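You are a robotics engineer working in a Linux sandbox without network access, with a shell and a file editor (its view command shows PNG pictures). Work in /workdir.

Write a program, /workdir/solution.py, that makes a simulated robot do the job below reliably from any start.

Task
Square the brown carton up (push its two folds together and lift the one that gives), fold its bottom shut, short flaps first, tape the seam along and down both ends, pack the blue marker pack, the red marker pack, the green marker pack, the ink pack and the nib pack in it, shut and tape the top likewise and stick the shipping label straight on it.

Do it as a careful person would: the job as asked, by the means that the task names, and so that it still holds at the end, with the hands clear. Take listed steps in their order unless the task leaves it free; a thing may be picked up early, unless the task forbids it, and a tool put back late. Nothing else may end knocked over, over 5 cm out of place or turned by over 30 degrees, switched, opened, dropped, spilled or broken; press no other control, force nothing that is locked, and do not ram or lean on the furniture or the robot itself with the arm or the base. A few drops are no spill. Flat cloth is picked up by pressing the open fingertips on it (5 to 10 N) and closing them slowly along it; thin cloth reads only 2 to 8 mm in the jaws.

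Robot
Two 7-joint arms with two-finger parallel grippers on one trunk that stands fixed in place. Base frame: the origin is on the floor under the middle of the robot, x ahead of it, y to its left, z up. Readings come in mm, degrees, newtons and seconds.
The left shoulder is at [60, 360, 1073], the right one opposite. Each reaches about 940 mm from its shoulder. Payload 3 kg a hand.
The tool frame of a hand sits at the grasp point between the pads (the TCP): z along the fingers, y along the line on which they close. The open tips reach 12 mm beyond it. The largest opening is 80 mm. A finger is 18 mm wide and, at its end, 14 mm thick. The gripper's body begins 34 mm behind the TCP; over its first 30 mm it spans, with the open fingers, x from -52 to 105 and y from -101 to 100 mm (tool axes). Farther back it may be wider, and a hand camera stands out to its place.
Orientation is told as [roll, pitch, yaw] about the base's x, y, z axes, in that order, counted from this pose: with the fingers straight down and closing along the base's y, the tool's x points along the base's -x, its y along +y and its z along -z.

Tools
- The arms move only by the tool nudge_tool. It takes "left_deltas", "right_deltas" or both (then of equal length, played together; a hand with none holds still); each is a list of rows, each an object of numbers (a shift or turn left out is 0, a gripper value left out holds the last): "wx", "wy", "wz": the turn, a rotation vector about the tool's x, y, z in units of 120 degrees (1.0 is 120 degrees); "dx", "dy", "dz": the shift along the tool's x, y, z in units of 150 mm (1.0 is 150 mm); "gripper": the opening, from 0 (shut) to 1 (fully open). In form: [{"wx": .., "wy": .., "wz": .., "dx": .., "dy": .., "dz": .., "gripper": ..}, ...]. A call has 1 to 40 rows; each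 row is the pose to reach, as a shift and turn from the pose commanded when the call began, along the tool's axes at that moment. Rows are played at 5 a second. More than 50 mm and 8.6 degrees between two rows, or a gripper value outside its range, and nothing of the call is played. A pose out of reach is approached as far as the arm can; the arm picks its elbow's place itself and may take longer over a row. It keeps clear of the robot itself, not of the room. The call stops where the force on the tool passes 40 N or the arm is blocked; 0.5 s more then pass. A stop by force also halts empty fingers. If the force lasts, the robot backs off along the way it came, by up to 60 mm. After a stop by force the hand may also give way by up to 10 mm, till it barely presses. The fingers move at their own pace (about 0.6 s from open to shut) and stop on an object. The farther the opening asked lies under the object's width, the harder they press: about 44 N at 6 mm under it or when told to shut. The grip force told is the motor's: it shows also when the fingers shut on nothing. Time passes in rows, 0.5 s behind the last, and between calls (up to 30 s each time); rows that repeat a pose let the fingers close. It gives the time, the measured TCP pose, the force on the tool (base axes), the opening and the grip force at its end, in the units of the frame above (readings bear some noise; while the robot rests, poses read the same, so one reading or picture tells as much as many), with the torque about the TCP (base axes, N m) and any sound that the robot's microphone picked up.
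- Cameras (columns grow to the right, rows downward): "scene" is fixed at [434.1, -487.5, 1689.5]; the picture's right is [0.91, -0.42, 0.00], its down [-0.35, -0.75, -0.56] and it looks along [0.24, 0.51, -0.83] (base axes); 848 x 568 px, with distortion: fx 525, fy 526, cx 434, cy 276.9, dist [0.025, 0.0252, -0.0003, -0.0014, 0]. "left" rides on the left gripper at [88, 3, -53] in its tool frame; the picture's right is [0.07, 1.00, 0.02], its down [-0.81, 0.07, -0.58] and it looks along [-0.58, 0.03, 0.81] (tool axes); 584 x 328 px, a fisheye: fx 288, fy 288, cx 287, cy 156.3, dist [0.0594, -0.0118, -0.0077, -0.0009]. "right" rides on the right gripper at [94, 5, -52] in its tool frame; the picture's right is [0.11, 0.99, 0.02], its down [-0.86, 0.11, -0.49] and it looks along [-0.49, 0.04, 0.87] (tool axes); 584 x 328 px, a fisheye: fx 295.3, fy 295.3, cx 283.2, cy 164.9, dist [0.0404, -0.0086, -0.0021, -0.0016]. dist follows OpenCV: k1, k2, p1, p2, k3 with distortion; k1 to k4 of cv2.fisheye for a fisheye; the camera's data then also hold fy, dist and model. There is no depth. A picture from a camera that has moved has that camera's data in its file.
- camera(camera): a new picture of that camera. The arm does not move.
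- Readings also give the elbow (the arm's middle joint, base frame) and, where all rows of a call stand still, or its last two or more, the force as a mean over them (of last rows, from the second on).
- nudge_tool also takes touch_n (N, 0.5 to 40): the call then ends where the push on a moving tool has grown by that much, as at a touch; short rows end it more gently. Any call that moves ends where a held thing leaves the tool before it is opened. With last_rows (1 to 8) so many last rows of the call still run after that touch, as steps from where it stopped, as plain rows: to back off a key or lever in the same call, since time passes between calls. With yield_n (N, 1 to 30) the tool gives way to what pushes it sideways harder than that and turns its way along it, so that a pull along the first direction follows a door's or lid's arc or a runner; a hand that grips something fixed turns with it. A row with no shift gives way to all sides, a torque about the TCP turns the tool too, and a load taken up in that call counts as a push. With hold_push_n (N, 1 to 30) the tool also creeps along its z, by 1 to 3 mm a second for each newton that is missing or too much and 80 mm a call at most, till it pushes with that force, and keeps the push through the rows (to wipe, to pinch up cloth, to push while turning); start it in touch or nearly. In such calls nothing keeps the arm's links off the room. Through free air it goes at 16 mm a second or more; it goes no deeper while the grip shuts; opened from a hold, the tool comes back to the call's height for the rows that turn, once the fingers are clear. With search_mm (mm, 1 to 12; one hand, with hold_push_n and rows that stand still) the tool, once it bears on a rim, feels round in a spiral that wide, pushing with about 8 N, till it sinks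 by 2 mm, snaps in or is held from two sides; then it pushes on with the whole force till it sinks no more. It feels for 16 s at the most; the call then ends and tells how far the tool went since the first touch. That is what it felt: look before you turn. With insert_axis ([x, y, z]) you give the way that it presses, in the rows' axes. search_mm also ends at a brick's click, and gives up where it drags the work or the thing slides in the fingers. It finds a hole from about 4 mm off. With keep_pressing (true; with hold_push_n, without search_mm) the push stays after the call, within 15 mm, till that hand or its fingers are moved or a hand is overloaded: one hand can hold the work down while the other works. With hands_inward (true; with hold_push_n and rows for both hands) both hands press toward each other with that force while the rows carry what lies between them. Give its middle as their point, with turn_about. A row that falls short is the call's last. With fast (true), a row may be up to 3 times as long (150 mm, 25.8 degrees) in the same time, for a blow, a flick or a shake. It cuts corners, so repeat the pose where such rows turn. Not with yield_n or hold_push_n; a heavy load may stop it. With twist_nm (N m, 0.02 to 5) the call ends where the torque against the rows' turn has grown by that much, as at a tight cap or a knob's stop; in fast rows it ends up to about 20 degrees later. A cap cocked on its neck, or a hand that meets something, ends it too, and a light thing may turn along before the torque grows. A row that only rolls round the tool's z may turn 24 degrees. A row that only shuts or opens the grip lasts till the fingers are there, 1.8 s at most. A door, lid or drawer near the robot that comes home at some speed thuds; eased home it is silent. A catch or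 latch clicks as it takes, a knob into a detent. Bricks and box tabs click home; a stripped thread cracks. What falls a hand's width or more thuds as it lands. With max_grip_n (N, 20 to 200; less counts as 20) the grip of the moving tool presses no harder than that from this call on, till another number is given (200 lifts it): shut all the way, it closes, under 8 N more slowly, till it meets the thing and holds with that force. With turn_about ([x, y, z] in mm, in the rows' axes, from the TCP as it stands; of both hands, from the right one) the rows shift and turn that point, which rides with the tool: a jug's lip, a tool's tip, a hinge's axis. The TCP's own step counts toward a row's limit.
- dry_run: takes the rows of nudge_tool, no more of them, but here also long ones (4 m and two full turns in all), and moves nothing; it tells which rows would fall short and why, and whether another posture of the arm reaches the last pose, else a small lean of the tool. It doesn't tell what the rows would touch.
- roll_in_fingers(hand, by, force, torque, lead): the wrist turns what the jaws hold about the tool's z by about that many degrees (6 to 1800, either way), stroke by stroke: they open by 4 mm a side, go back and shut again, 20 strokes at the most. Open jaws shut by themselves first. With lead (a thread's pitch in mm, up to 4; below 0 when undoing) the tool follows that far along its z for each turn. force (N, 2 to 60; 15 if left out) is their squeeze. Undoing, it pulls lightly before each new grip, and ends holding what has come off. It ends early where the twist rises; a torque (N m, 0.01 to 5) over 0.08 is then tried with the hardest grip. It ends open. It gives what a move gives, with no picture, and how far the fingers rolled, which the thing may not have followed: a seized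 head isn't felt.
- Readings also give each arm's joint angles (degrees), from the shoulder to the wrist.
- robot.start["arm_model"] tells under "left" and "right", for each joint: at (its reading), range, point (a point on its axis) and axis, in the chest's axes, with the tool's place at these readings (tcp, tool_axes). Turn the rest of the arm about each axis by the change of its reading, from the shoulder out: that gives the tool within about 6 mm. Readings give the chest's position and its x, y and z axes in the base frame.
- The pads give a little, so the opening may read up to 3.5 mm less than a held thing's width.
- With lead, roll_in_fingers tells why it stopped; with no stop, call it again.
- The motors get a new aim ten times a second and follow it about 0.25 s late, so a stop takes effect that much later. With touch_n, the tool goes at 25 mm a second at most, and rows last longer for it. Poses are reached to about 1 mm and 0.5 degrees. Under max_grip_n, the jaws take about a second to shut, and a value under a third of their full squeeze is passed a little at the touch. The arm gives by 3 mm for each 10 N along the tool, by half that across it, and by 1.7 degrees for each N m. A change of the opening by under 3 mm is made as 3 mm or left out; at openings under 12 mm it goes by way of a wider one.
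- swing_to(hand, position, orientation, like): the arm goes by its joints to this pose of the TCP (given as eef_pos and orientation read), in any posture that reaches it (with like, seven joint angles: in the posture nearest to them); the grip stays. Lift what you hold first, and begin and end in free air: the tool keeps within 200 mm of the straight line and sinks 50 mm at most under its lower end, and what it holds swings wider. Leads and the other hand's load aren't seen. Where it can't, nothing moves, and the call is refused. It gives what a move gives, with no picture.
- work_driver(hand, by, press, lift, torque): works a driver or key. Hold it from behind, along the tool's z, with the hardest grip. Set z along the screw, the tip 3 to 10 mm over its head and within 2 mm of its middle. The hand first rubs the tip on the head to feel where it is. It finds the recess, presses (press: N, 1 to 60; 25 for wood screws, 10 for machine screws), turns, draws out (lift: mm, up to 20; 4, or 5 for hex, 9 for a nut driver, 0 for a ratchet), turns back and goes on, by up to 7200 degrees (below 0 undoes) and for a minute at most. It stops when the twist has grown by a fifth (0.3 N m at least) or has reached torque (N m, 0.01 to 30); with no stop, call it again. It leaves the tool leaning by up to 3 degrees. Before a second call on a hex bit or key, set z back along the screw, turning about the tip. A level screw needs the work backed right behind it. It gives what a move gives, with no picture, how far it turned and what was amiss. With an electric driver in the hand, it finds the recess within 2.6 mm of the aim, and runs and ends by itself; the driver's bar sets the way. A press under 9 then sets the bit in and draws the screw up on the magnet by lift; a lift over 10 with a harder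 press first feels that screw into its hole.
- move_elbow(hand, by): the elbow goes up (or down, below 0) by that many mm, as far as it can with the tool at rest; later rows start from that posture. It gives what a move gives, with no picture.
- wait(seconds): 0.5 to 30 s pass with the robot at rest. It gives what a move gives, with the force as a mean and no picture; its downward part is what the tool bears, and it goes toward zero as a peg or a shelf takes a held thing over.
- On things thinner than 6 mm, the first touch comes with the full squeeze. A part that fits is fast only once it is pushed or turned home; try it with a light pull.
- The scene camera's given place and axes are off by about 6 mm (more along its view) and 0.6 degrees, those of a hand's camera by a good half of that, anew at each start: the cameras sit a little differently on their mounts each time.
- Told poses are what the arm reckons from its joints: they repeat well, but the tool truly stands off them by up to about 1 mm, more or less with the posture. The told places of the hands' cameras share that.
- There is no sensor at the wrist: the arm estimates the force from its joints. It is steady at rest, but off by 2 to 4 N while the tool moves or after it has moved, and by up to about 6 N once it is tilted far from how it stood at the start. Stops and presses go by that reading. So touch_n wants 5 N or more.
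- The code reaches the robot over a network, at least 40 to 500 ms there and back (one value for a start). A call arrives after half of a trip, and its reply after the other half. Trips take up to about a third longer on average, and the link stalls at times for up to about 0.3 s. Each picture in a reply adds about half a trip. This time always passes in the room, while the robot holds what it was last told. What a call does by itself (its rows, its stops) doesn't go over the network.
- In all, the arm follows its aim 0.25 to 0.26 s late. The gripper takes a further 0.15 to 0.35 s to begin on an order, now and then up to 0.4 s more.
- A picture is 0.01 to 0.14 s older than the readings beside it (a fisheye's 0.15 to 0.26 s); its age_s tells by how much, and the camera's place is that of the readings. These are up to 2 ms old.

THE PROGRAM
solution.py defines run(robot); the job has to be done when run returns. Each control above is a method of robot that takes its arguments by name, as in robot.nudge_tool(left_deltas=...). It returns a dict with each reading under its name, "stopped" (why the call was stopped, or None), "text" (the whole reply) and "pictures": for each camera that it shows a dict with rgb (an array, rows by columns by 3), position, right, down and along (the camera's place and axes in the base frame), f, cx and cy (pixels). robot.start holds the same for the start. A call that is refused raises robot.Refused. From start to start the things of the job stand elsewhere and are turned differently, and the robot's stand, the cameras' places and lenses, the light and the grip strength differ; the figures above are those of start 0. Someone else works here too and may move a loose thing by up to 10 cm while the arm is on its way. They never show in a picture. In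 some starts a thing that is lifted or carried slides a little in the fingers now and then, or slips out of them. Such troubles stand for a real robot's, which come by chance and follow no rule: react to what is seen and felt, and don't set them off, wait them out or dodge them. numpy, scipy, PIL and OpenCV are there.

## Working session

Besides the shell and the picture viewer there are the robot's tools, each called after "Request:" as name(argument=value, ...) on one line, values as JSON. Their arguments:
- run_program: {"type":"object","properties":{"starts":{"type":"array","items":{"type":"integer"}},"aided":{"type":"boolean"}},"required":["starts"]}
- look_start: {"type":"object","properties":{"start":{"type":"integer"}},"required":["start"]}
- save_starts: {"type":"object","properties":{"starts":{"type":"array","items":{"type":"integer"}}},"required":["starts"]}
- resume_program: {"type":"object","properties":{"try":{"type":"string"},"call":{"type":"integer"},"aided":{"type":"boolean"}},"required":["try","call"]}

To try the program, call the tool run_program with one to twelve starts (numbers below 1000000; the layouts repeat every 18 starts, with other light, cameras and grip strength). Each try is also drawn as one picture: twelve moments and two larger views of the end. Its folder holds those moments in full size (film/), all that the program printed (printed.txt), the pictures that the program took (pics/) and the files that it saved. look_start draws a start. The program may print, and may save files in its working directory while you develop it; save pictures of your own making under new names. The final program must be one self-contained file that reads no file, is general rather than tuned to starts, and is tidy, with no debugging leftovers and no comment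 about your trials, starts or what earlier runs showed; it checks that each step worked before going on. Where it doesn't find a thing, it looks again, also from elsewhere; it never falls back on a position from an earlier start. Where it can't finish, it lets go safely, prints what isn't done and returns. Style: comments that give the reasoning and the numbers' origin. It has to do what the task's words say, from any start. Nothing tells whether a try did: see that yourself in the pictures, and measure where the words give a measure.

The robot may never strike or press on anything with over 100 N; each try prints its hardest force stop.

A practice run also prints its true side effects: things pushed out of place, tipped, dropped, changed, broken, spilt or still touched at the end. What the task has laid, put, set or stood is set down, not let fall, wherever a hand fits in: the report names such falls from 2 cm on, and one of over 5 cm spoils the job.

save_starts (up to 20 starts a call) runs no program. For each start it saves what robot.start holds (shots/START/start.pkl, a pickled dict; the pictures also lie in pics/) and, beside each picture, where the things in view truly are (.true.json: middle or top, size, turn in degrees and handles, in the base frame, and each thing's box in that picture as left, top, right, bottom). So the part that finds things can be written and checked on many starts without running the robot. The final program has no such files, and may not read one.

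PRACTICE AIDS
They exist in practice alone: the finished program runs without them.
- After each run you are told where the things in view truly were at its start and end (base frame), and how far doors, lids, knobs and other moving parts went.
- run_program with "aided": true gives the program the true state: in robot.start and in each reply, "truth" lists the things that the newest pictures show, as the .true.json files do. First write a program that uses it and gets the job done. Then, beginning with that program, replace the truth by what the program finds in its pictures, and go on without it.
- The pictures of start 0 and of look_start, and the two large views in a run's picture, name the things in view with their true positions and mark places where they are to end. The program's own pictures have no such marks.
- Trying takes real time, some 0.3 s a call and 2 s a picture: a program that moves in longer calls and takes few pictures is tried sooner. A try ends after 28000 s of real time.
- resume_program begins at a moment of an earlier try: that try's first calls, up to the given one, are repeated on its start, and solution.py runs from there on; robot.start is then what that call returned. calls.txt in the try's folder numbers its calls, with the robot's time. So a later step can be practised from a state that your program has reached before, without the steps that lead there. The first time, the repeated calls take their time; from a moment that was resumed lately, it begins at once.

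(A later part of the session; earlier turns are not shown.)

```bash
cd /workdir; wc -l dev/src/*.py; cat dev/src/50_job.py
```

```text
  105 dev/src/10_geometry.py
   57 dev/src/15_models.py
  171 dev/src/20_arms.py
  229 dev/src/30_vision.py
  168 dev/src/40_poses.py
  830 dev/src/50_job.py
 1560 total


# ------------------------------------------------------------------------------------- the job

# The seam's headings. Across the table, each hand has one end of the carton to itself. For taping
# it points at the robot, as the right wrist can hold the gun upright only from the side.
ACROSS, ALONG = -90, -15


class Job:
    def __init__(self, robot):
        self.arms = Arms(robot)
        self.eyes = Eyes(robot, self.arms)
        self.table = 740.0  # a usual table, good enough to aim the first pictures; then seen and felt
        self.edge = None
        self.scale = 1.0    # of the packs
        self.where = {}     # poses of the loose things on the table
        self.box = None     # the carton's pose
        self.hinge = None   # the height of its upper long flaps' hinges, once it stands
        self.gun_home = None  # where the gun lay when it was first taken
        self.gun_slip = 0.0  # how far it has slid down in the fingers
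        self.tallest = 80   # the height of the tallest thing on the table

    def steps(self):
        def shutting(side):
            return [(f'folding the short {side} flaps', self.fold_shorts), (f'folding the long {side} flaps', self.fold_longs),
                    (f'turning the {side} seam to the robot', self.turn_box), (f'taping the {side}', self.tape_seam)]

        return [('looking the table over', self.survey), ('squaring the carton up', self.square_up),
                ('standing the carton up', self.stand_up), *shutting('bottom'), ('tipping the carton', self.tumble),
                ('standing the carton on its bottom', self.stand_upright), ('folding the long top flaps out', self.fold_out),
                *((f'packing the {name}', lambda name=name: self.pack(name)) for name in PACKS), *shutting('top'),
                ('sliding the tape gun to where it lay', self.return_gun), ('laying the label on', self.lay_label),
                ('pressing the label down', self.press_label), ('taking the hands away', lambda: self.rest(*SIDE))]

    def work(self):
        steps = self.steps()
        while steps and any(self.attempt(*steps[0]) for _ in range(5)):
            del steps[0]
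        if steps:
            print('not done:', ', '.join(name for name, _ in steps))

    def attempt(self, name, step):
        """Every step begins with a look and ends with a check, so it can simply be tried again."""
        try:
            step()
            return True
        except (Setback, self.arms.robot.Refused) as trouble:
            print(f'{name}: {trouble}')
        self.back_off()
        return False

    def back_off(self):
        """Each hand lowers what it holds until that stands on something, lets go and withdraws."""
        arms = self.arms

        def lower(hand):
            if arms.holds(hand):
                arms.move({hand: at(z=self.table - place(arms.aim[hand])[2]) @ arms.aim[hand]}, step=3, touch_n=7)

        busy = [hand for hand in SIDE if not np.allclose(arms.aim[hand], REST[hand])]
        for action, hand in itertools.product((lower, lambda hand: self.let_go(hand, arms.gap(hand) + 8), self.rest), busy):
            with contextlib.suppress(Setback, arms.robot.Refused):
                action(hand)

    # -- moving

    def travel(self, goals, hang=0, **options):
        """Takes hands to their goals (pose, opening): up, across over everything, and down. There is
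        room for a load that hangs this far below the fingers, and for the 50 mm that a swing may sink."""
        def raised(hand, pose):
            return drawn_in(hand, at(z=max(0, self.table + self.tallest + hang + 60 - hand_points(pose, 80)[:, 2].min())) @ pose)

        arms = self.arms
        low = [hand for hand in goals if not np.allclose(raised(hand, arms.aim[hand]), arms.aim[hand])]
        if low:
            arms.move({hand: raised(hand, arms.aim[hand]) for hand in low})
        # The hand whose goal is farther from the other hand goes first.
        for hand in sorted(goals, key=lambda hand: -norm(place(goals[hand][0] - arms.aim[OTHER[hand]]))):
            goal = goals[hand][0]
            start, end = arms.aim[hand], raised(hand, goal)
            before, after = np.array(arms.reply[hand + '_joint angles']), arms.posture(hand, goal)
< truncated lines 144-609 >
...free, rips = place(roller(0, 0, lean))[2] / 1000, arms.torque('right'), arms.heard.count('rip')
        for due, height in enumerate(heights, rips + 1):
            stop = end * (ROLLER_AT_END - 42 * lever), height, lean
            self.roll(stop, twist=twist)
            while arms.heard.count('rip') < due and abs(twist) < 15 and abs((arms.torque('right') - free) @ self.box[:3, 1]) < 6 * lever:
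                twist += end
                self.roll(stop, twist=twist)
        return twist

    def tape(self):
        """Up the far end, along the seam and down the near end. The roller would catch on the carton's
        edges, so it rounds them in the air."""
        arms, box, hinge = self.arms, self.box, self.hinge
        wall, top = ROLLER_AT_END, hinge + CARD / 2 + 12
        self.carry_gun(box @ GUN_ASIDE)
        self.roll((wall + 16, 130, 0), step=30)
        # The left hand shuts the long flaps and holds the carton until the tape does.
        tips = box @ at(0, FLAP * (sin(self.longs[0]) - sin(self.longs[1])) / 2)
        self.travel({'left': (tips @ straddle(hinge, 95), 80)})
        arms.move({'left': tips @ straddle(hinge, 62)}, step=12)
        arms.move({'left': [(box @ straddle(hinge, up), gap) for up, gap in ((58, 50), (43, 34), (28, 30), (13, 30))]}, step=5, settle=2)
        if arms.lag('left')[2] > 12:
            raise Setback('the long flaps did not shut')
        arms.press('left', DOWNWARD, 6, 12)
        self.tape_end(1, (40, 22, 5), -8)
        self.roll((wall, hinge - 2, -8), (wall + 2, top + 4, -8), (wall - 10, top + 14, -4), (100, top + 14, 0))
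        arms.press('right', DOWNWARD, 3.7, 25)
        self.gun_slip = place(arms.pose('right') - box @ roller(100, top, 0))[2]
        self.roll((20, top - 3.7, -5))
        arms.move({'left': [(box @ straddle(hinge, 80), 80), (box @ at(-60, 140) @ straddle(hinge, 100), 0),
                            box @ at(-80, 240, 100) @ hold_top(hinge)]}, step=20)
        self.roll((-102, top - 3.7, -15))
        self.roll((-106, top + 5, -15), (-wall, top + 5, -40), (-wall - 5, top - 3, -50), step=12)
        arms.move({'left': [box @ at(0, 100, 80) @ hold_top(hinge), box @ at(z=5) @ hold_top(hinge)]})
        arms.press('left', DOWNWARD, 8, 25)
        snaps = arms.heard.count('snap')
        twist = self.tape_end(-1, (5, 22, 40), -50)
        for lean in (-47, -44, -41, -38, -35):  # this brings the blade to the wall
            self.roll((5 - wall, hinge - 40, lean), twist=twist)
            if cut := arms.heard.count('snap') > snaps:
                break
        self.roll((-40 - wall, hinge - 40, lean), step=8)
        self.roll((-30 - wall, hinge - 10, -15), step=15)
        if not cut:
            raise Setback('the tape was not cut')

    def put_gun(self):
        """From wherever the taping ended: up off the carton, aside, and down as it was taken up."""
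        now, way = self.arms.aim['right'], [pose @ at(self.gun_slip) for pose in gun_rise(self.where['tape gun'])[::-1]]
        along = place(inv(self.box) @ now)[0]
        clear = at(*self.box[:3, 0] * np.clip(along, -15, 15)) @ now
        with contextlib.suppress(Setback):  # the taping may have ended at a joint's stop
            self.carry_gun(clear)
        self.rest('left')
        clear = at(z=max(0, self.table + self.hinge + 240 - place(now)[2])) @ clear
        self.carry_gun(clear, at(*-200 * self.box[:3, 1]) @ clear, self.box @ GUN_ASIDE, way[0])
        self.arms.move({'right': way}, step=15, settle=2)
        self.arms.grip('right', 56)
        self.arms.move({'right': at(z=100) @ way[-1]})

    def return_gun(self):
        self.fetch_gun()
        off = inv(self.gun_home) @ self.where['tape gun']
        if norm(place(off)) > 20 or abs(yaw(off)) > 8:
            self.slide_gun(self.gun_home)

    def tape_seam(self):
        try:
            self.take_gun()
            self.tape()
        finally:
            if self.arms.holds('right'):
                self.put_gun()
        self.longs, self.shorts = (90, 90), (90, 90)
        self.find_box()
        lid = self.box @ at(z=self.hinge + CARD / 2)
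        self.travel({hand: (drawn_in(hand, lid @ pose), 80) for hand, pose in TAPE_VIEWS.items()}, settle=3)
        if bare_places([self.eyes.shoot(hand, self.table) for hand in SIDE], lid):
            raise Setback('the tape has a gap')

    # -- turning over

    def tumble(self):
        """Both hands clasp the carton and lay it on its far end, its open top toward the robot."""
        def both(box, gap):
            return {hand: box @ clasp(side, gap) for hand, side in SIDE.items()}

        def turning(tilt, height):
            middle = blend(self.box @ at(-65), at(*place(self.box)) @ at(20), tilt / 90)
            return middle @ at(z=height) @ ry(tilt) @ at(65, 0, -150)

        self.travel({hand: (pose, 36) for hand, pose in both(self.box, 25).items()})
        self.arms.move(both(self.box, -6), step=5, settle=2)  # 6 mm of overlap make about 12 N
        ways = [both(turning(tilt, height), -6) for tilt, height in [(0, 230)] + [(t, 250) for t in range(15, 76, 15)] + [(90, 210)]]
        self.arms.move({hand: [way[hand] for way in ways] for hand in SIDE}, step=15, turn=6)
        lying = turning(90, HALF_L + CARD / 2 + 65)
        self.arms.move(both(lying, -6), step=5, settle=2)
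        self.arms.move(both(lying, 25), step=6)
        self.box, self.hinge, self.longs, self.shorts = lying @ at(z=HINGE_BOTTOM + CARD / 2) @ ry(180), HINGE_TOP, (0, 0), (0, 0)

    def stand_upright(self):
        self.find_box()
        self.stand(self.box @ END_PINCH, END_PINCH)

    # -- packing

    def fold_out(self):
        """The palm is wider than the carton. With the long flaps bent out, it gets 74 mm deeper."""
        self.find_box()
        far = max(SIDE, key=lambda hand: spare_reach(hand, self.box @ fold_out_stroke(hand, 1, 60)))
        sides = {hand: 1 if hand == far else -1 for hand in SIDE}

        def strokes(angles):
            return {hand: [self.box @ fold_out_stroke(hand, side, angle) for angle in angles] for hand, side in sides.items()}

        above = {hand: at(z=45) @ way[0] for hand, way in strokes([-6]).items()}
        self.travel({OTHER[far]: (at(-130) @ above[OTHER[far]], 0)})  # there is no room to turn side by side
        self.travel({far: (above[far], 0)})
        self.arms.move(above)
        self.arms.move(strokes([-6, *range(10, 111, 20)]), step=7, settle=2)
        self.arms.move(strokes([85, 60, 42]), step=10)
        self.longs = (-54, -54)
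        self.find_box()
        if max(self.longs) > -30:
            raise Setback('a long flap is still upright')

    def size(self, name):
        return np.array(PACKS[name][1]) * self.scale

    def hindrances(self, *but):
        """What a hand at the packs has to keep off: the other things and the open carton."""
        return self.obstacles(*but) + [(self.box, brick(2 * HALF_L + 10, 2 * HALF_W, self.tallest)),
                                       (self.box, brick(2 * HALF_L, 2 * (HALF_W + FLAP), 145))]

    def best_grip(self, name, shifting=False, without=None):
        """The hold with the most room, as (room in mm, pose, opening). Room is the least of: the play
        of the open jaws, the distance from other things, and what is left of reach and wrist turn."""
        pack, options = self.where[name], []
        hindrances = self.hindrances(name, without) + [(at(z=-52) @ pack, brick(999, 999, 50))]  # the last is the table
        outward = bearing(place(pack) - SHOULDER['left'])
        for end in (pack, pack @ rz(180)):
            wrist = 160 - abs(wrap(yaw(end) - outward - ELBOW_UP[6]))
            grips = shifting_grips(self.size(name), outward + 180 - yaw(end)) if shifting else packing_poses(name, self.scale)[:1]
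            for grip, play in itertools.product(grips, (6, 4, 3, 2, 1)):
                roll = np.arcsin(abs(grip[2, 1]))  # rolled jaws see the pack wider
                pose, gap = end @ grip, (self.size(name)[1] + 24 * np.sin(roll)) / np.cos(roll) + 2 * play
                points = np.vstack([hand_points(pose, gap), wrist_points('left', pose)])
                room = min(play, clearance(points, hindrances), spare_reach('left', pose) - 4, wrist)
                options.append((room + wrist / 400, pose, gap))
        return max(options, key=lambda option: option[0])

    def find_packs(self):
        """Looks where they were; if one is missing, into the carton and then all round."""
        self.find([name for name in PACKS if name in self.where], 'left', 360, self.look_in)

    def look_in(self):
        return self.look({'left': (rz(-75) @ ry(22) @ DOWN, place(self.box), 400)})

    def in_box(self, pose):
        return all(abs(place(inv(self.box) @ pose)[:2]) < (HALF_L - 20, HALF_W - 10))

    def pick(self, name, shifting=False):
        _, grip, gap = self.best_grip(name, shifting)
        self.travel({'left': (grip @ at(z=-110), 80)}, settle=3)
        self.confirm(name, 'left')
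        self.arms.move({'left': (grip @ at(z=-35), gap)}, step=20, settle=1)
        self.arms.move({'left': grip}, step=5, touch_n=10)
        if abs(self.arms.grip('left', 0, max_grip_n=20) - self.size(name)[1]) > 8 + 10 * shifting:
            raise Setback(f'the fingers missed the {name}')
        self.arms.move({'left': at(z=60) @ grip}, step=12)
        return grip

    def shift_pack(self, name, keep_free):
        """Sets a pack down at the nearest place where the hand can take it as packing needs."""
        start, rim = self.where[name], surface(brick(*self.size(name)))
        hindrances = self.hindrances(name) + keep_free
        grip = packing_poses(name, self.scale)[0]
        grip = max((start @ grip, start @ rz(180) @ grip), key=lambda pose: pose[1, 0])

        def merit(shift):
            points = apply(shift @ start, rim)
            room = min(clearance(points, hindrances) - 14, self.on_table(points) - 10, spare_reach('left', shift @ grip) - 15,
                       clearance(hand_points(shift @ grip, 70), hindrances))
            return min(room, 12) - 0.01 * norm(place(shift))

        shift = max((at(x, y) for x in range(-360, 121, 20) for y in range(-160, 161, 20) if place(start)[1] + y < 520), key=merit)
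        grip = self.pick(name, shifting=True)
        self.arms.move({'left': at(z=60) @ shift @ grip}, step=20)
        self.arms.move({'left': shift @ grip}, step=10, settle=1)
        self.arms.grip('left', self.arms.gap('left') + 12)
        self.where[name] = shift @ start

    def free_pack(self, name):
        """Shifts a pack that cannot be taken as it lies, or else the neighbour that keeps the hand from it."""
        def room(pack, without=None):
            return self.best_grip(pack, True, without)[0]

        gains = {other: min(room(other), room(name, other), 3.5) - 1 for other in PACKS if other in self.where and other != name}
        if gains and max(gains.values()) > room(name):
            self.shift_pack(max(gains, key=gains.get), [(self.where[name], brick(*self.size(name) + (0, 160, 0)))])
        else:
            self.shift_pack(name, [])

    def stow(self, name):
        for attempt in range(4):
            self.find_packs()
            if self.in_box(self.where[name]):
                return
            if attempt == 3 or self.best_grip(name)[0] > 2.5:
                break
            self.free_pack(name)
        self.pick(name)
        entry, berth = (self.box @ pose for pose in packing_poses(name, self.scale)[1:])
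        self.travel({'left': (at(z=80) @ entry, None)}, hang=40)
        self.arms.move({'left': [entry, at(z=30) @ berth]}, step=10)
        self.arms.move({'left': at(z=12) @ berth}, step=4)
        self.arms.move({'left': berth}, step=4, settle=1)
        self.arms.grip('left', self.size(name)[1] + 4, max_grip_n=200)
        self.arms.move({'left': at(z=40) @ berth}, step=6)

    def pack(self, name):
        self.find_box()
        self.stow(name)
        if not self.in_box(self.locate(self.look_in(), name, self.box)):
            raise Setback(f'the {name} is not in the carton')
        del self.where[name]

    # -- labelling

    def label_place(self):
        """Along the middle of one long flap, as the leaflet shows it."""
        return self.box @ at(0, -34, self.hinge)

    def take_label(self):
        label = self.where['label'] = self.locate(self.look_twice('right', place(self.where['label']), 320), 'label')
        self.travel({'left': (REST['left'], 80), 'right': (label @ at(-35, 0, -14) @ LABEL_PINCH, 26)})
        # The lower finger first lifts the label's edge, which would dig into the shutting pad.
        self.arms.move({'right': [label @ at(z=-14) @ LABEL_PINCH, label @ LABEL_PINCH]}, step=4, settle=1)
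        self.arms.grip('right', 0)
        self.arms.move({'right': label @ at(z=100) @ LABEL_PINCH}, step=6, settle=2)
        if not self.arms.holds('right'):
            raise Setback('the label stayed on its feeder')

    def lay_label(self):
        """The hanging end lands first; the hand draws back as it comes down, so that the label lies
        stretched. Two thirds of it have to stick before the finger is drawn from under its glue."""
        self.find_box()
        self.take_label()
        arms, goal = self.arms, self.label_place()
        self.travel({'right': (goal @ at(18, 0, 85) @ LABEL_PINCH, None)}, hang=40)
        # The hand steepens as it comes down, or the palm would meet the carton's edge.
        way = [goal @ at(ahead, 0, up) @ LABEL_PINCH @ rx(-steeper) for ahead, up, steeper in ((15, 68, 0), (10, 48, 3), (5, 28, 7), (2, 5, 12))]
        arms.move({'right': way}, step=4, settle=1)
        for depth in (2.5, 4, 5, 6):
            arms.press('right', DOWNWARD, depth, 20)
            arms.grip('right', 6)
            arms.move({'right': way[-1] @ at(z=-30)}, step=3)
            arms.grip('right', 0)
            if not arms.holds('right'):
                return
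            arms.move({'right': way[-1]}, step=3, settle=2)

    def find_label(self):
        goal = self.label_place()
        (x, y, heading), match = fit(self.watch(self.hinge), 'white', lambda x, y, heading: [apply(goal @ at(x, y) @ rz(heading), LABEL)],
                                     np.zeros(3), np.array([8, 8, 4]))
        if match < 0.35:
            raise Setback('the label is not on the carton')
        return goal @ at(x, y) @ rz(heading)

    def press_label(self):
        arms, label = self.arms, self.find_label()
        self.travel({'right': (label @ at(38, 0, 25) @ DOWN, 30)})
        for along in (38, 0, -38):
            arms.move({'right': [label @ at(along, 0, 25) @ DOWN, label @ at(along, 0, 10) @ DOWN]}, step=5, settle=2)
            arms.press('right', DOWNWARD, 5, 20)
            arms.move({'right': label @ at(along, 0, 25) @ DOWN})
        if abs(yaw(inv(self.box) @ self.find_label())) > 5:
            print('the label is not straight')


def run(robot):
    Job(robot).work()
```

```bash
cd /workdir/dev; cat src/10_geometry.py src/15_models.py src/20_arms.py
```

```text
"""Squares a flat carton up, shuts and tapes its bottom, packs it, shuts, tapes and labels its top.

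Lengths are in mm, angles in degrees, forces in N. A pose is a 4 x 4 matrix, so that
`box @ at(0, 0, 50) @ DOWN` reads: 50 mm over the box's foot, fingers straight down.
"""
import contextlib
import itertools
import re

import cv2
import numpy as np
from scipy.optimize import least_squares, minimize
from scipy.spatial.transform import Rotation


# ------------------------------------------------------------------------------------ geometry

def at(x=0.0, y=0.0, z=0.0):
    pose = np.eye(4)
    pose[:3, 3] = x, y, z
    return pose


def turned(vector):
    pose = np.eye(4)
    pose[:3, :3] = cv2.Rodrigues(np.radians(np.array(vector, float)))[0]
    return pose


def rx(angle):
    return turned((angle, 0, 0))


def ry(angle):
    return turned((0, angle, 0))


def rz(angle):
    return turned((0, 0, angle))


def sin(angle):
    return np.sin(np.radians(angle))


def cos(angle):
    return np.cos(np.radians(angle))


def wrap(angle, period=360):
    return (angle + period / 2) % period - period / 2


def bearing(vector):
    return np.degrees(np.arctan2(vector[1], vector[0]))


def place(pose):
    return pose[:3, 3]


def yaw(pose):
    return bearing(pose[:, 0])


def turn_of(pose):
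    return Rotation.from_matrix(pose[:3, :3]).as_rotvec(degrees=True)


def apply(pose, points):
    return np.asarray(points, float) @ pose[:3, :3].T + pose[:3, 3]


def placed(pose, parts):
    return [apply(pose, part) for part in parts]


def slid(pose, x, y, heading):
    """The pose shifted over the table and turned on the spot."""
    return at(x, y) @ at(*place(pose)) @ rz(heading) @ at(*-place(pose)) @ pose


def blend(a, b, share):
    """The pose that lies this share of the straight way, and of the shortest turn, from a to b."""
    return at(*(place(b) - place(a)) * share) @ a @ turned(turn_of(inv(a) @ b) * share)


def block(xs, ys, zs):
    """All combinations of the given coordinates: with two of each, the corners of a block."""
    return np.array(list(itertools.product(xs, ys, zs)), float)


def drum(x, y, radius, zs):
    return np.array([(x + radius * cos(angle), y + radius * sin(angle), z) for z in zs for angle in range(0, 360, 15)])


inv, norm = np.linalg.inv, np.linalg.norm
DOWN = ry(180)  # fingers down, closing along y, the hand's camera toward -x
DOWNWARD = np.array([0.0, 0.0, -1.0])
SIDE = {'left': 1, 'right': -1}
OTHER = {'left': 'right', 'right': 'left'}


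class Setback(Exception):
    """A step did not go as planned."""


# ------------------------------------------------------------------------- sizes of the things

# The erected carton. Its frame stands on the table under its middle; x runs along the seam.
HALF_L, HALF_W, CARD, FLAP = 112.0, 77.0, 3.5, 74.0  # half length and width to the card's middle
TUBE = 251.0                                          # from flap tips to flap tips
FOLD = 185.0                                          # the flat carton, middle to either fold

# The tape gun as it lies on its side: x toward its nose, z up, origin under its middle.
AXLE = (38.5, 10.5, 29)
HUB, ROLL, ROLLER = drum(*AXLE[:2], 36, (54,)), drum(*AXLE[:2], 52, (4, 53)), drum(141.5, -50.5, 12, (4, 54))
HANDLE = block((-154, -30), (-29, -5), (15, 43))
GUN = [block((-14, 91), (-42, 63), (0, 58)), block((91, 154), (-63, -10), (0, 55)), block((-154, -14), (-29, -5), (0, 43))]
# How it can come to rest after a fall: as it should, on its other side, on its roll, on its roller.
GUN_RESTS = [at(z=middle) @ ry(-pitch) @ rx(roll) @ at(z=-29) for middle, pitch, roll in ((29, 0, 0), (27, 4, 180), (49, 20.5, -90), (46, 6.5, 90))]
# On its other side, a steel plate lies on top and leaves only this much to be seen.
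BESIDE_PLATE = [block((-154, -52), (-29, -5), (15, 43)), ROLL[ROLL[:, 1] > 18 + 0.4 * ROLL[:, 2]]]
GUN_ROOM = block((-190, 20), (-118, 84), (0, 300))  # what the palm sweeps as it takes the gun up

# The label's frame lies in its middle; its end toward -x sticks out of the feeder.
LABEL = block((-57, 57), (-38, 38), (0,))
FEEDER = block((-33, 87), (-60, 60), (-75, 0))

# Each pack's colour and nominal size; the true size, some percent off, is measured.
PACKS = {'blue marker pack': ('blue', (150, 53, 22)), 'red marker pack': ('red', (150, 53, 22)),
         'green marker pack': ('green', (150, 53, 22)), 'ink pack': ('yellow', (76, 43, 41)),
         'nib pack': ('white', (76, 43, 41))}


def brick(length, width, height):
    return block((-length / 2, length / 2), (-width / 2, width / 2), (0, height))


# The flat carton, its bottom flaps toward -x: the walls, the back flaps on top and the front flaps below.
FLAT = [block((-50.5, 50.5), (-FOLD, FOLD), (2, 8)), block((-TUBE / 2, TUBE / 2), (2.5 - FOLD, 35), (8, 11)),
        block((-TUBE / 2, TUBE / 2), (0, FOLD - 2.5), (CARD,)), block((-122, 122), (0, FOLD - 2.5), (9,))]


def lying_tube(angle):
    """The carton on its front wall, its side walls raised by this angle. Origin under that wall."""
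    return np.vstack([block((-TUBE / 2, TUBE / 2), np.array((-113.5, 113.5)) - k * 2 * HALF_W * cos(angle),
                            (k * (2 * HALF_W * sin(angle) + CARD),)) for k in (0, 1)])


def standing_box(hinge, longs, shorts, skew=0.0):
    """The standing carton up to the long flaps' hinges, and its upper flaps. Their angles count
    inward from upright and are given for the -y and +y, and for the -x and +x flap."""
    leaf = lambda half: block((-half, half), (-CARD / 2, CARD / 2), (0, FLAP))
    parts = [brick(2 * HALF_L + CARD, 2 * HALF_W + CARD, hinge - 2)]
    parts += [apply(at(0, s * HALF_W, hinge) @ rx(s * angle), leaf(107.5)) for s, angle in zip((-1, 1), longs)]
    parts += [apply(at(s * HALF_L, 0, hinge - CARD) @ ry(-s * angle) @ rz(90), leaf(72.5)) for s, angle in zip((-1, 1), shorts)]
    return [part + part[:, 1:2] * (sin(skew), cos(skew) - 1, 0) for part in parts]


# Height of the long flaps' hinges: upside down on its open top flaps, and upright on its shut bottom.
HINGE_BOTTOM, HINGE_TOP = 177.0, 106.0


# ---------------------------------------------------------------------------------------- arms

SHOULDER = {hand: np.array([60, 360 * side, 1073]) for hand, side in SIDE.items()}
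ELBOW_UP = [20, 30, 0, 100, 0, 60, -45]  # joint angles; the last is the middle of its range


class Arms:
    """Turns poses in the base frame into the rows of nudge_tool, and keeps the latest readings."""

    def __init__(self, robot):
        self.robot = robot
        self.reply = robot.start
        self.aim = {hand: self.pose(hand) for hand in SIDE}
        self.heard = []
        self.model, self.first = robot.start['arm_model'], dict(self.aim)

    def pose(self, hand):
        roll, pitch, heading = self.reply[hand + '_orientation']
        return at(*self.reply[hand + '_eef_pos']) @ rz(heading) @ ry(pitch) @ rx(roll) @ DOWN

    def gap(self, hand):
        return self.reply[hand + '_finger_gap']

    def holds(self, hand):
        return self.reply[hand + '_grip_force'] > 8 and self.gap(hand) > 0.15  # a label reads 0.3

    def torque(self, hand):
        return np.array(self.reply[hand + '_torque'], float)

    def lag(self, hand):
        """How far the hand is held off its aim. The arm is a spring, so this tells of contact
        without the drift of the force reading."""
        return place(self.pose(hand)) - place(self.aim[hand])

    def move(self, ways, step=40, turn=8, settle=0, **options):
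        """ways: for each hand a stop or a list of stops; a stop is a pose, or (pose, opening).
        Both hands pass their n-th stops together. step and turn are the most a row may take."""
        ways = {hand: way if isinstance(way, list) else [way] for hand, way in ways.items()}
        rows, last = [], {hand: self.aim[hand] for hand in ways}
        for n in range(max(map(len, ways.values()))):
            stops = {hand: way[min(n, len(way) - 1)] for hand, way in ways.items()}
            stops = {hand: s if isinstance(s, tuple) else (s, None) for hand, s in stops.items()}
            legs = [inv(last[hand]) @ pose for hand, (pose, _) in stops.items()]
            count = 1 + int(max(max(norm(place(leg)) / step, norm(turn_of(leg)) / turn) for leg in legs))
            rows += [{hand: (blend(last[hand], pose, (k + 1) / count), gap) for hand, (pose, gap) in stops.items()}
                     for k in range(count)]
            last = {hand: pose for hand, (pose, _) in stops.items()}
        rows += rows[-1:] * settle
        for first in range(0, len(rows), 40):
            self._play(rows[first:first + 40], options)

    def _play(self, rows, options):
        deltas = {hand + '_deltas': [self._delta(hand, *row[hand]) for row in rows] for hand in rows[0]}
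        self._note(self.robot.nudge_tool(**deltas, **options), {hand: pose for hand, (pose, _) in rows[-1].items()})

    def tool(self, hand, joints):
        """The hand's pose at these joint angles."""
        model, pose = self.model[hand], at()
        for point, axis, change in zip(model['point'], model['axis'], np.subtract(joints, model['at'])):
            point = np.add(point, self.reply['chest position'])
            pose = pose @ at(*point) @ turned(np.multiply(axis, change)) @ at(*-point)
        return pose @ self.first[hand]

    def posture(self, hand, pose):
        """Joint angles for this pose, with the elbow up and all joints well off their stops."""
        low, high = np.transpose(self.model[hand]['range'])

        def faults(joints):
            miss = inv(pose) @ self.tool(hand, joints)
            return np.r_[place(miss), 4 * turn_of(miss), (joints - ELBOW_UP) * (1, 1, 2, 0.5, 1, 1, 0.3) / 100,
                         2 * ((2 * joints - low - high) / (high - low)) ** 8]

        seeds = [ELBOW_UP[:4] + [twist, 60, roll] for twist, roll in ((0, -150), (0, 60), (80, -45), (-80, -45))]
        return min((least_squares(faults, seed, ftol=1e-3, max_nfev=40) for seed in seeds), key=lambda found: found.cost).x

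    def swing(self, hand, pose, joints):
        """Goes by the joints, which a straight move may leave twisted. Tells whether there was a way."""
        angles = Rotation.from_matrix((pose @ DOWN)[:3, :3]).as_euler('xyz', degrees=True)
        try:
            reply = self.robot.swing_to(hand=hand, position=place(pose).tolist(), orientation=angles.tolist(), like=joints.tolist())
        except self.robot.Refused:
            return False
        self._note(reply, {hand: pose})
        return True

    def _note(self, reply, goals):
        self.reply, text = reply, reply['text']
        self.heard += re.findall(r'\b(rip|snap)\b', text)
        why = reply['stopped'] or ('out of reach' if 'out of reach' in text else None)
        for hand, pose in goals.items():
            self.aim[hand] = self.pose(hand) if why else pose
        if why:
            raise Setback(f'the arm stopped ({why})')

    def _delta(self, hand, pose, gap):
        leg = inv(self.aim[hand]) @ pose
        delta = dict(zip(('dx', 'dy', 'dz', 'wx', 'wy', 'wz'), np.r_[place(leg) / 150, turn_of(leg) / 120].tolist()))
        if gap is not None:
            delta['gripper'] = float(np.clip(gap / 80, 0, 1))
        return delta

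    def grip(self, hand, gap, **options):
        self.move({hand: (self.aim[hand], gap)}, settle=3, **options)
        return self.gap(hand)

    def held_off(self, hand, direction):
        return -self.lag(hand) @ direction

    def press(self, hand, direction, depth, most):
        """Goes on until something holds the hand this far off its aim (about 2 N for each mm)."""
        gone = 0
        while (missing := depth - self.held_off(hand, direction)) > 0.7:
            if gone > most:
                raise Setback('found nothing to press on')
            self.move({hand: at(*direction * missing) @ self.aim[hand]}, step=1.4, settle=2)
            gone += missing


def spare_reach(hand, pose):
    """How much farther the arm could stretch. By the arm model the wrist lies 207 mm behind the
    TCP and 88 mm to one side, and gets no farther than 719 mm from the shoulder."""
    x, y, z = apply(inv(pose), SHOULDER[hand])
    return 719 - np.hypot(np.hypot(x, y) - 88, z + 207)


def spare_twist(hand, pose):
    """How much nearer the hand could come to pointing level and straight away from its shoulder:
    the fifth joint stops 16 degrees short of that."""
    outward = (apply(pose, (0, 0, -207)) - SHOULDER[hand])[:2]
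    return np.degrees(np.arccos(pose[:2, 2] @ outward / norm(outward))) - 16


def drawn_in(hand, pose):
    """A pose in free air, moved level toward the shoulder as far as the arm needs."""
    while spare_reach(hand, pose) < 15:
        pose = at(*(SHOULDER[hand] - place(pose))[:2] / 200) @ pose
    return pose


def hand_points(pose, gap):
    """Points on the fingers, the palm, the box beside it, the camera and the flange."""
    fingers = [block((-9, 0, 9), (s * gap / 2, s * (gap / 2 + thick)), (z,))
               for s in (1, -1) for z, thick in ((12, 14), (-7, 17), (-22, 26))]
    return apply(pose, np.vstack(fingers + [
        block((-20, 20), range(-100, 101, 20), (-34, -95)), block((-52,), (-16, 16), (-44,)),
        block((75, 110), (-12, 12), (-48, -82)), block((-45, 0, 45), (-45, 0, 45), (-110, -160))]))


def wrist_points(hand, pose):
    """Points under the wrist, which lies toward the shoulder and bulges 130 mm to the side."""
    inward = bearing(apply(inv(pose), SHOULDER[hand]))
    return apply(pose @ rz(inward), block((50, 90, 130, 170), range(-130, 131, 26), (-165,)))


def clearance(points, obstacles):
    """The least distance of the points from the obstacles (pose, corners of a block); below 0 inside."""
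    least = np.inf
    for pose, corners in obstacles:
        local = apply(inv(pose), points)
        out = np.maximum(corners.min(0) - local, local - corners.max(0))
        least = min(least, (norm(np.maximum(out, 0), axis=1) + np.minimum(out.max(1), 0)).min())
    return least


def surface(corners):
    """Points at most 20 mm apart on the edges of a block."""
    low, high = corners.min(0), corners.max(0)
    points = block(*(np.linspace(a, b, 2 + int((b - a) / 20)) for a, b in zip(low, high)))
    return points[((points == low) | (points == high)).sum(1) > 1]
```

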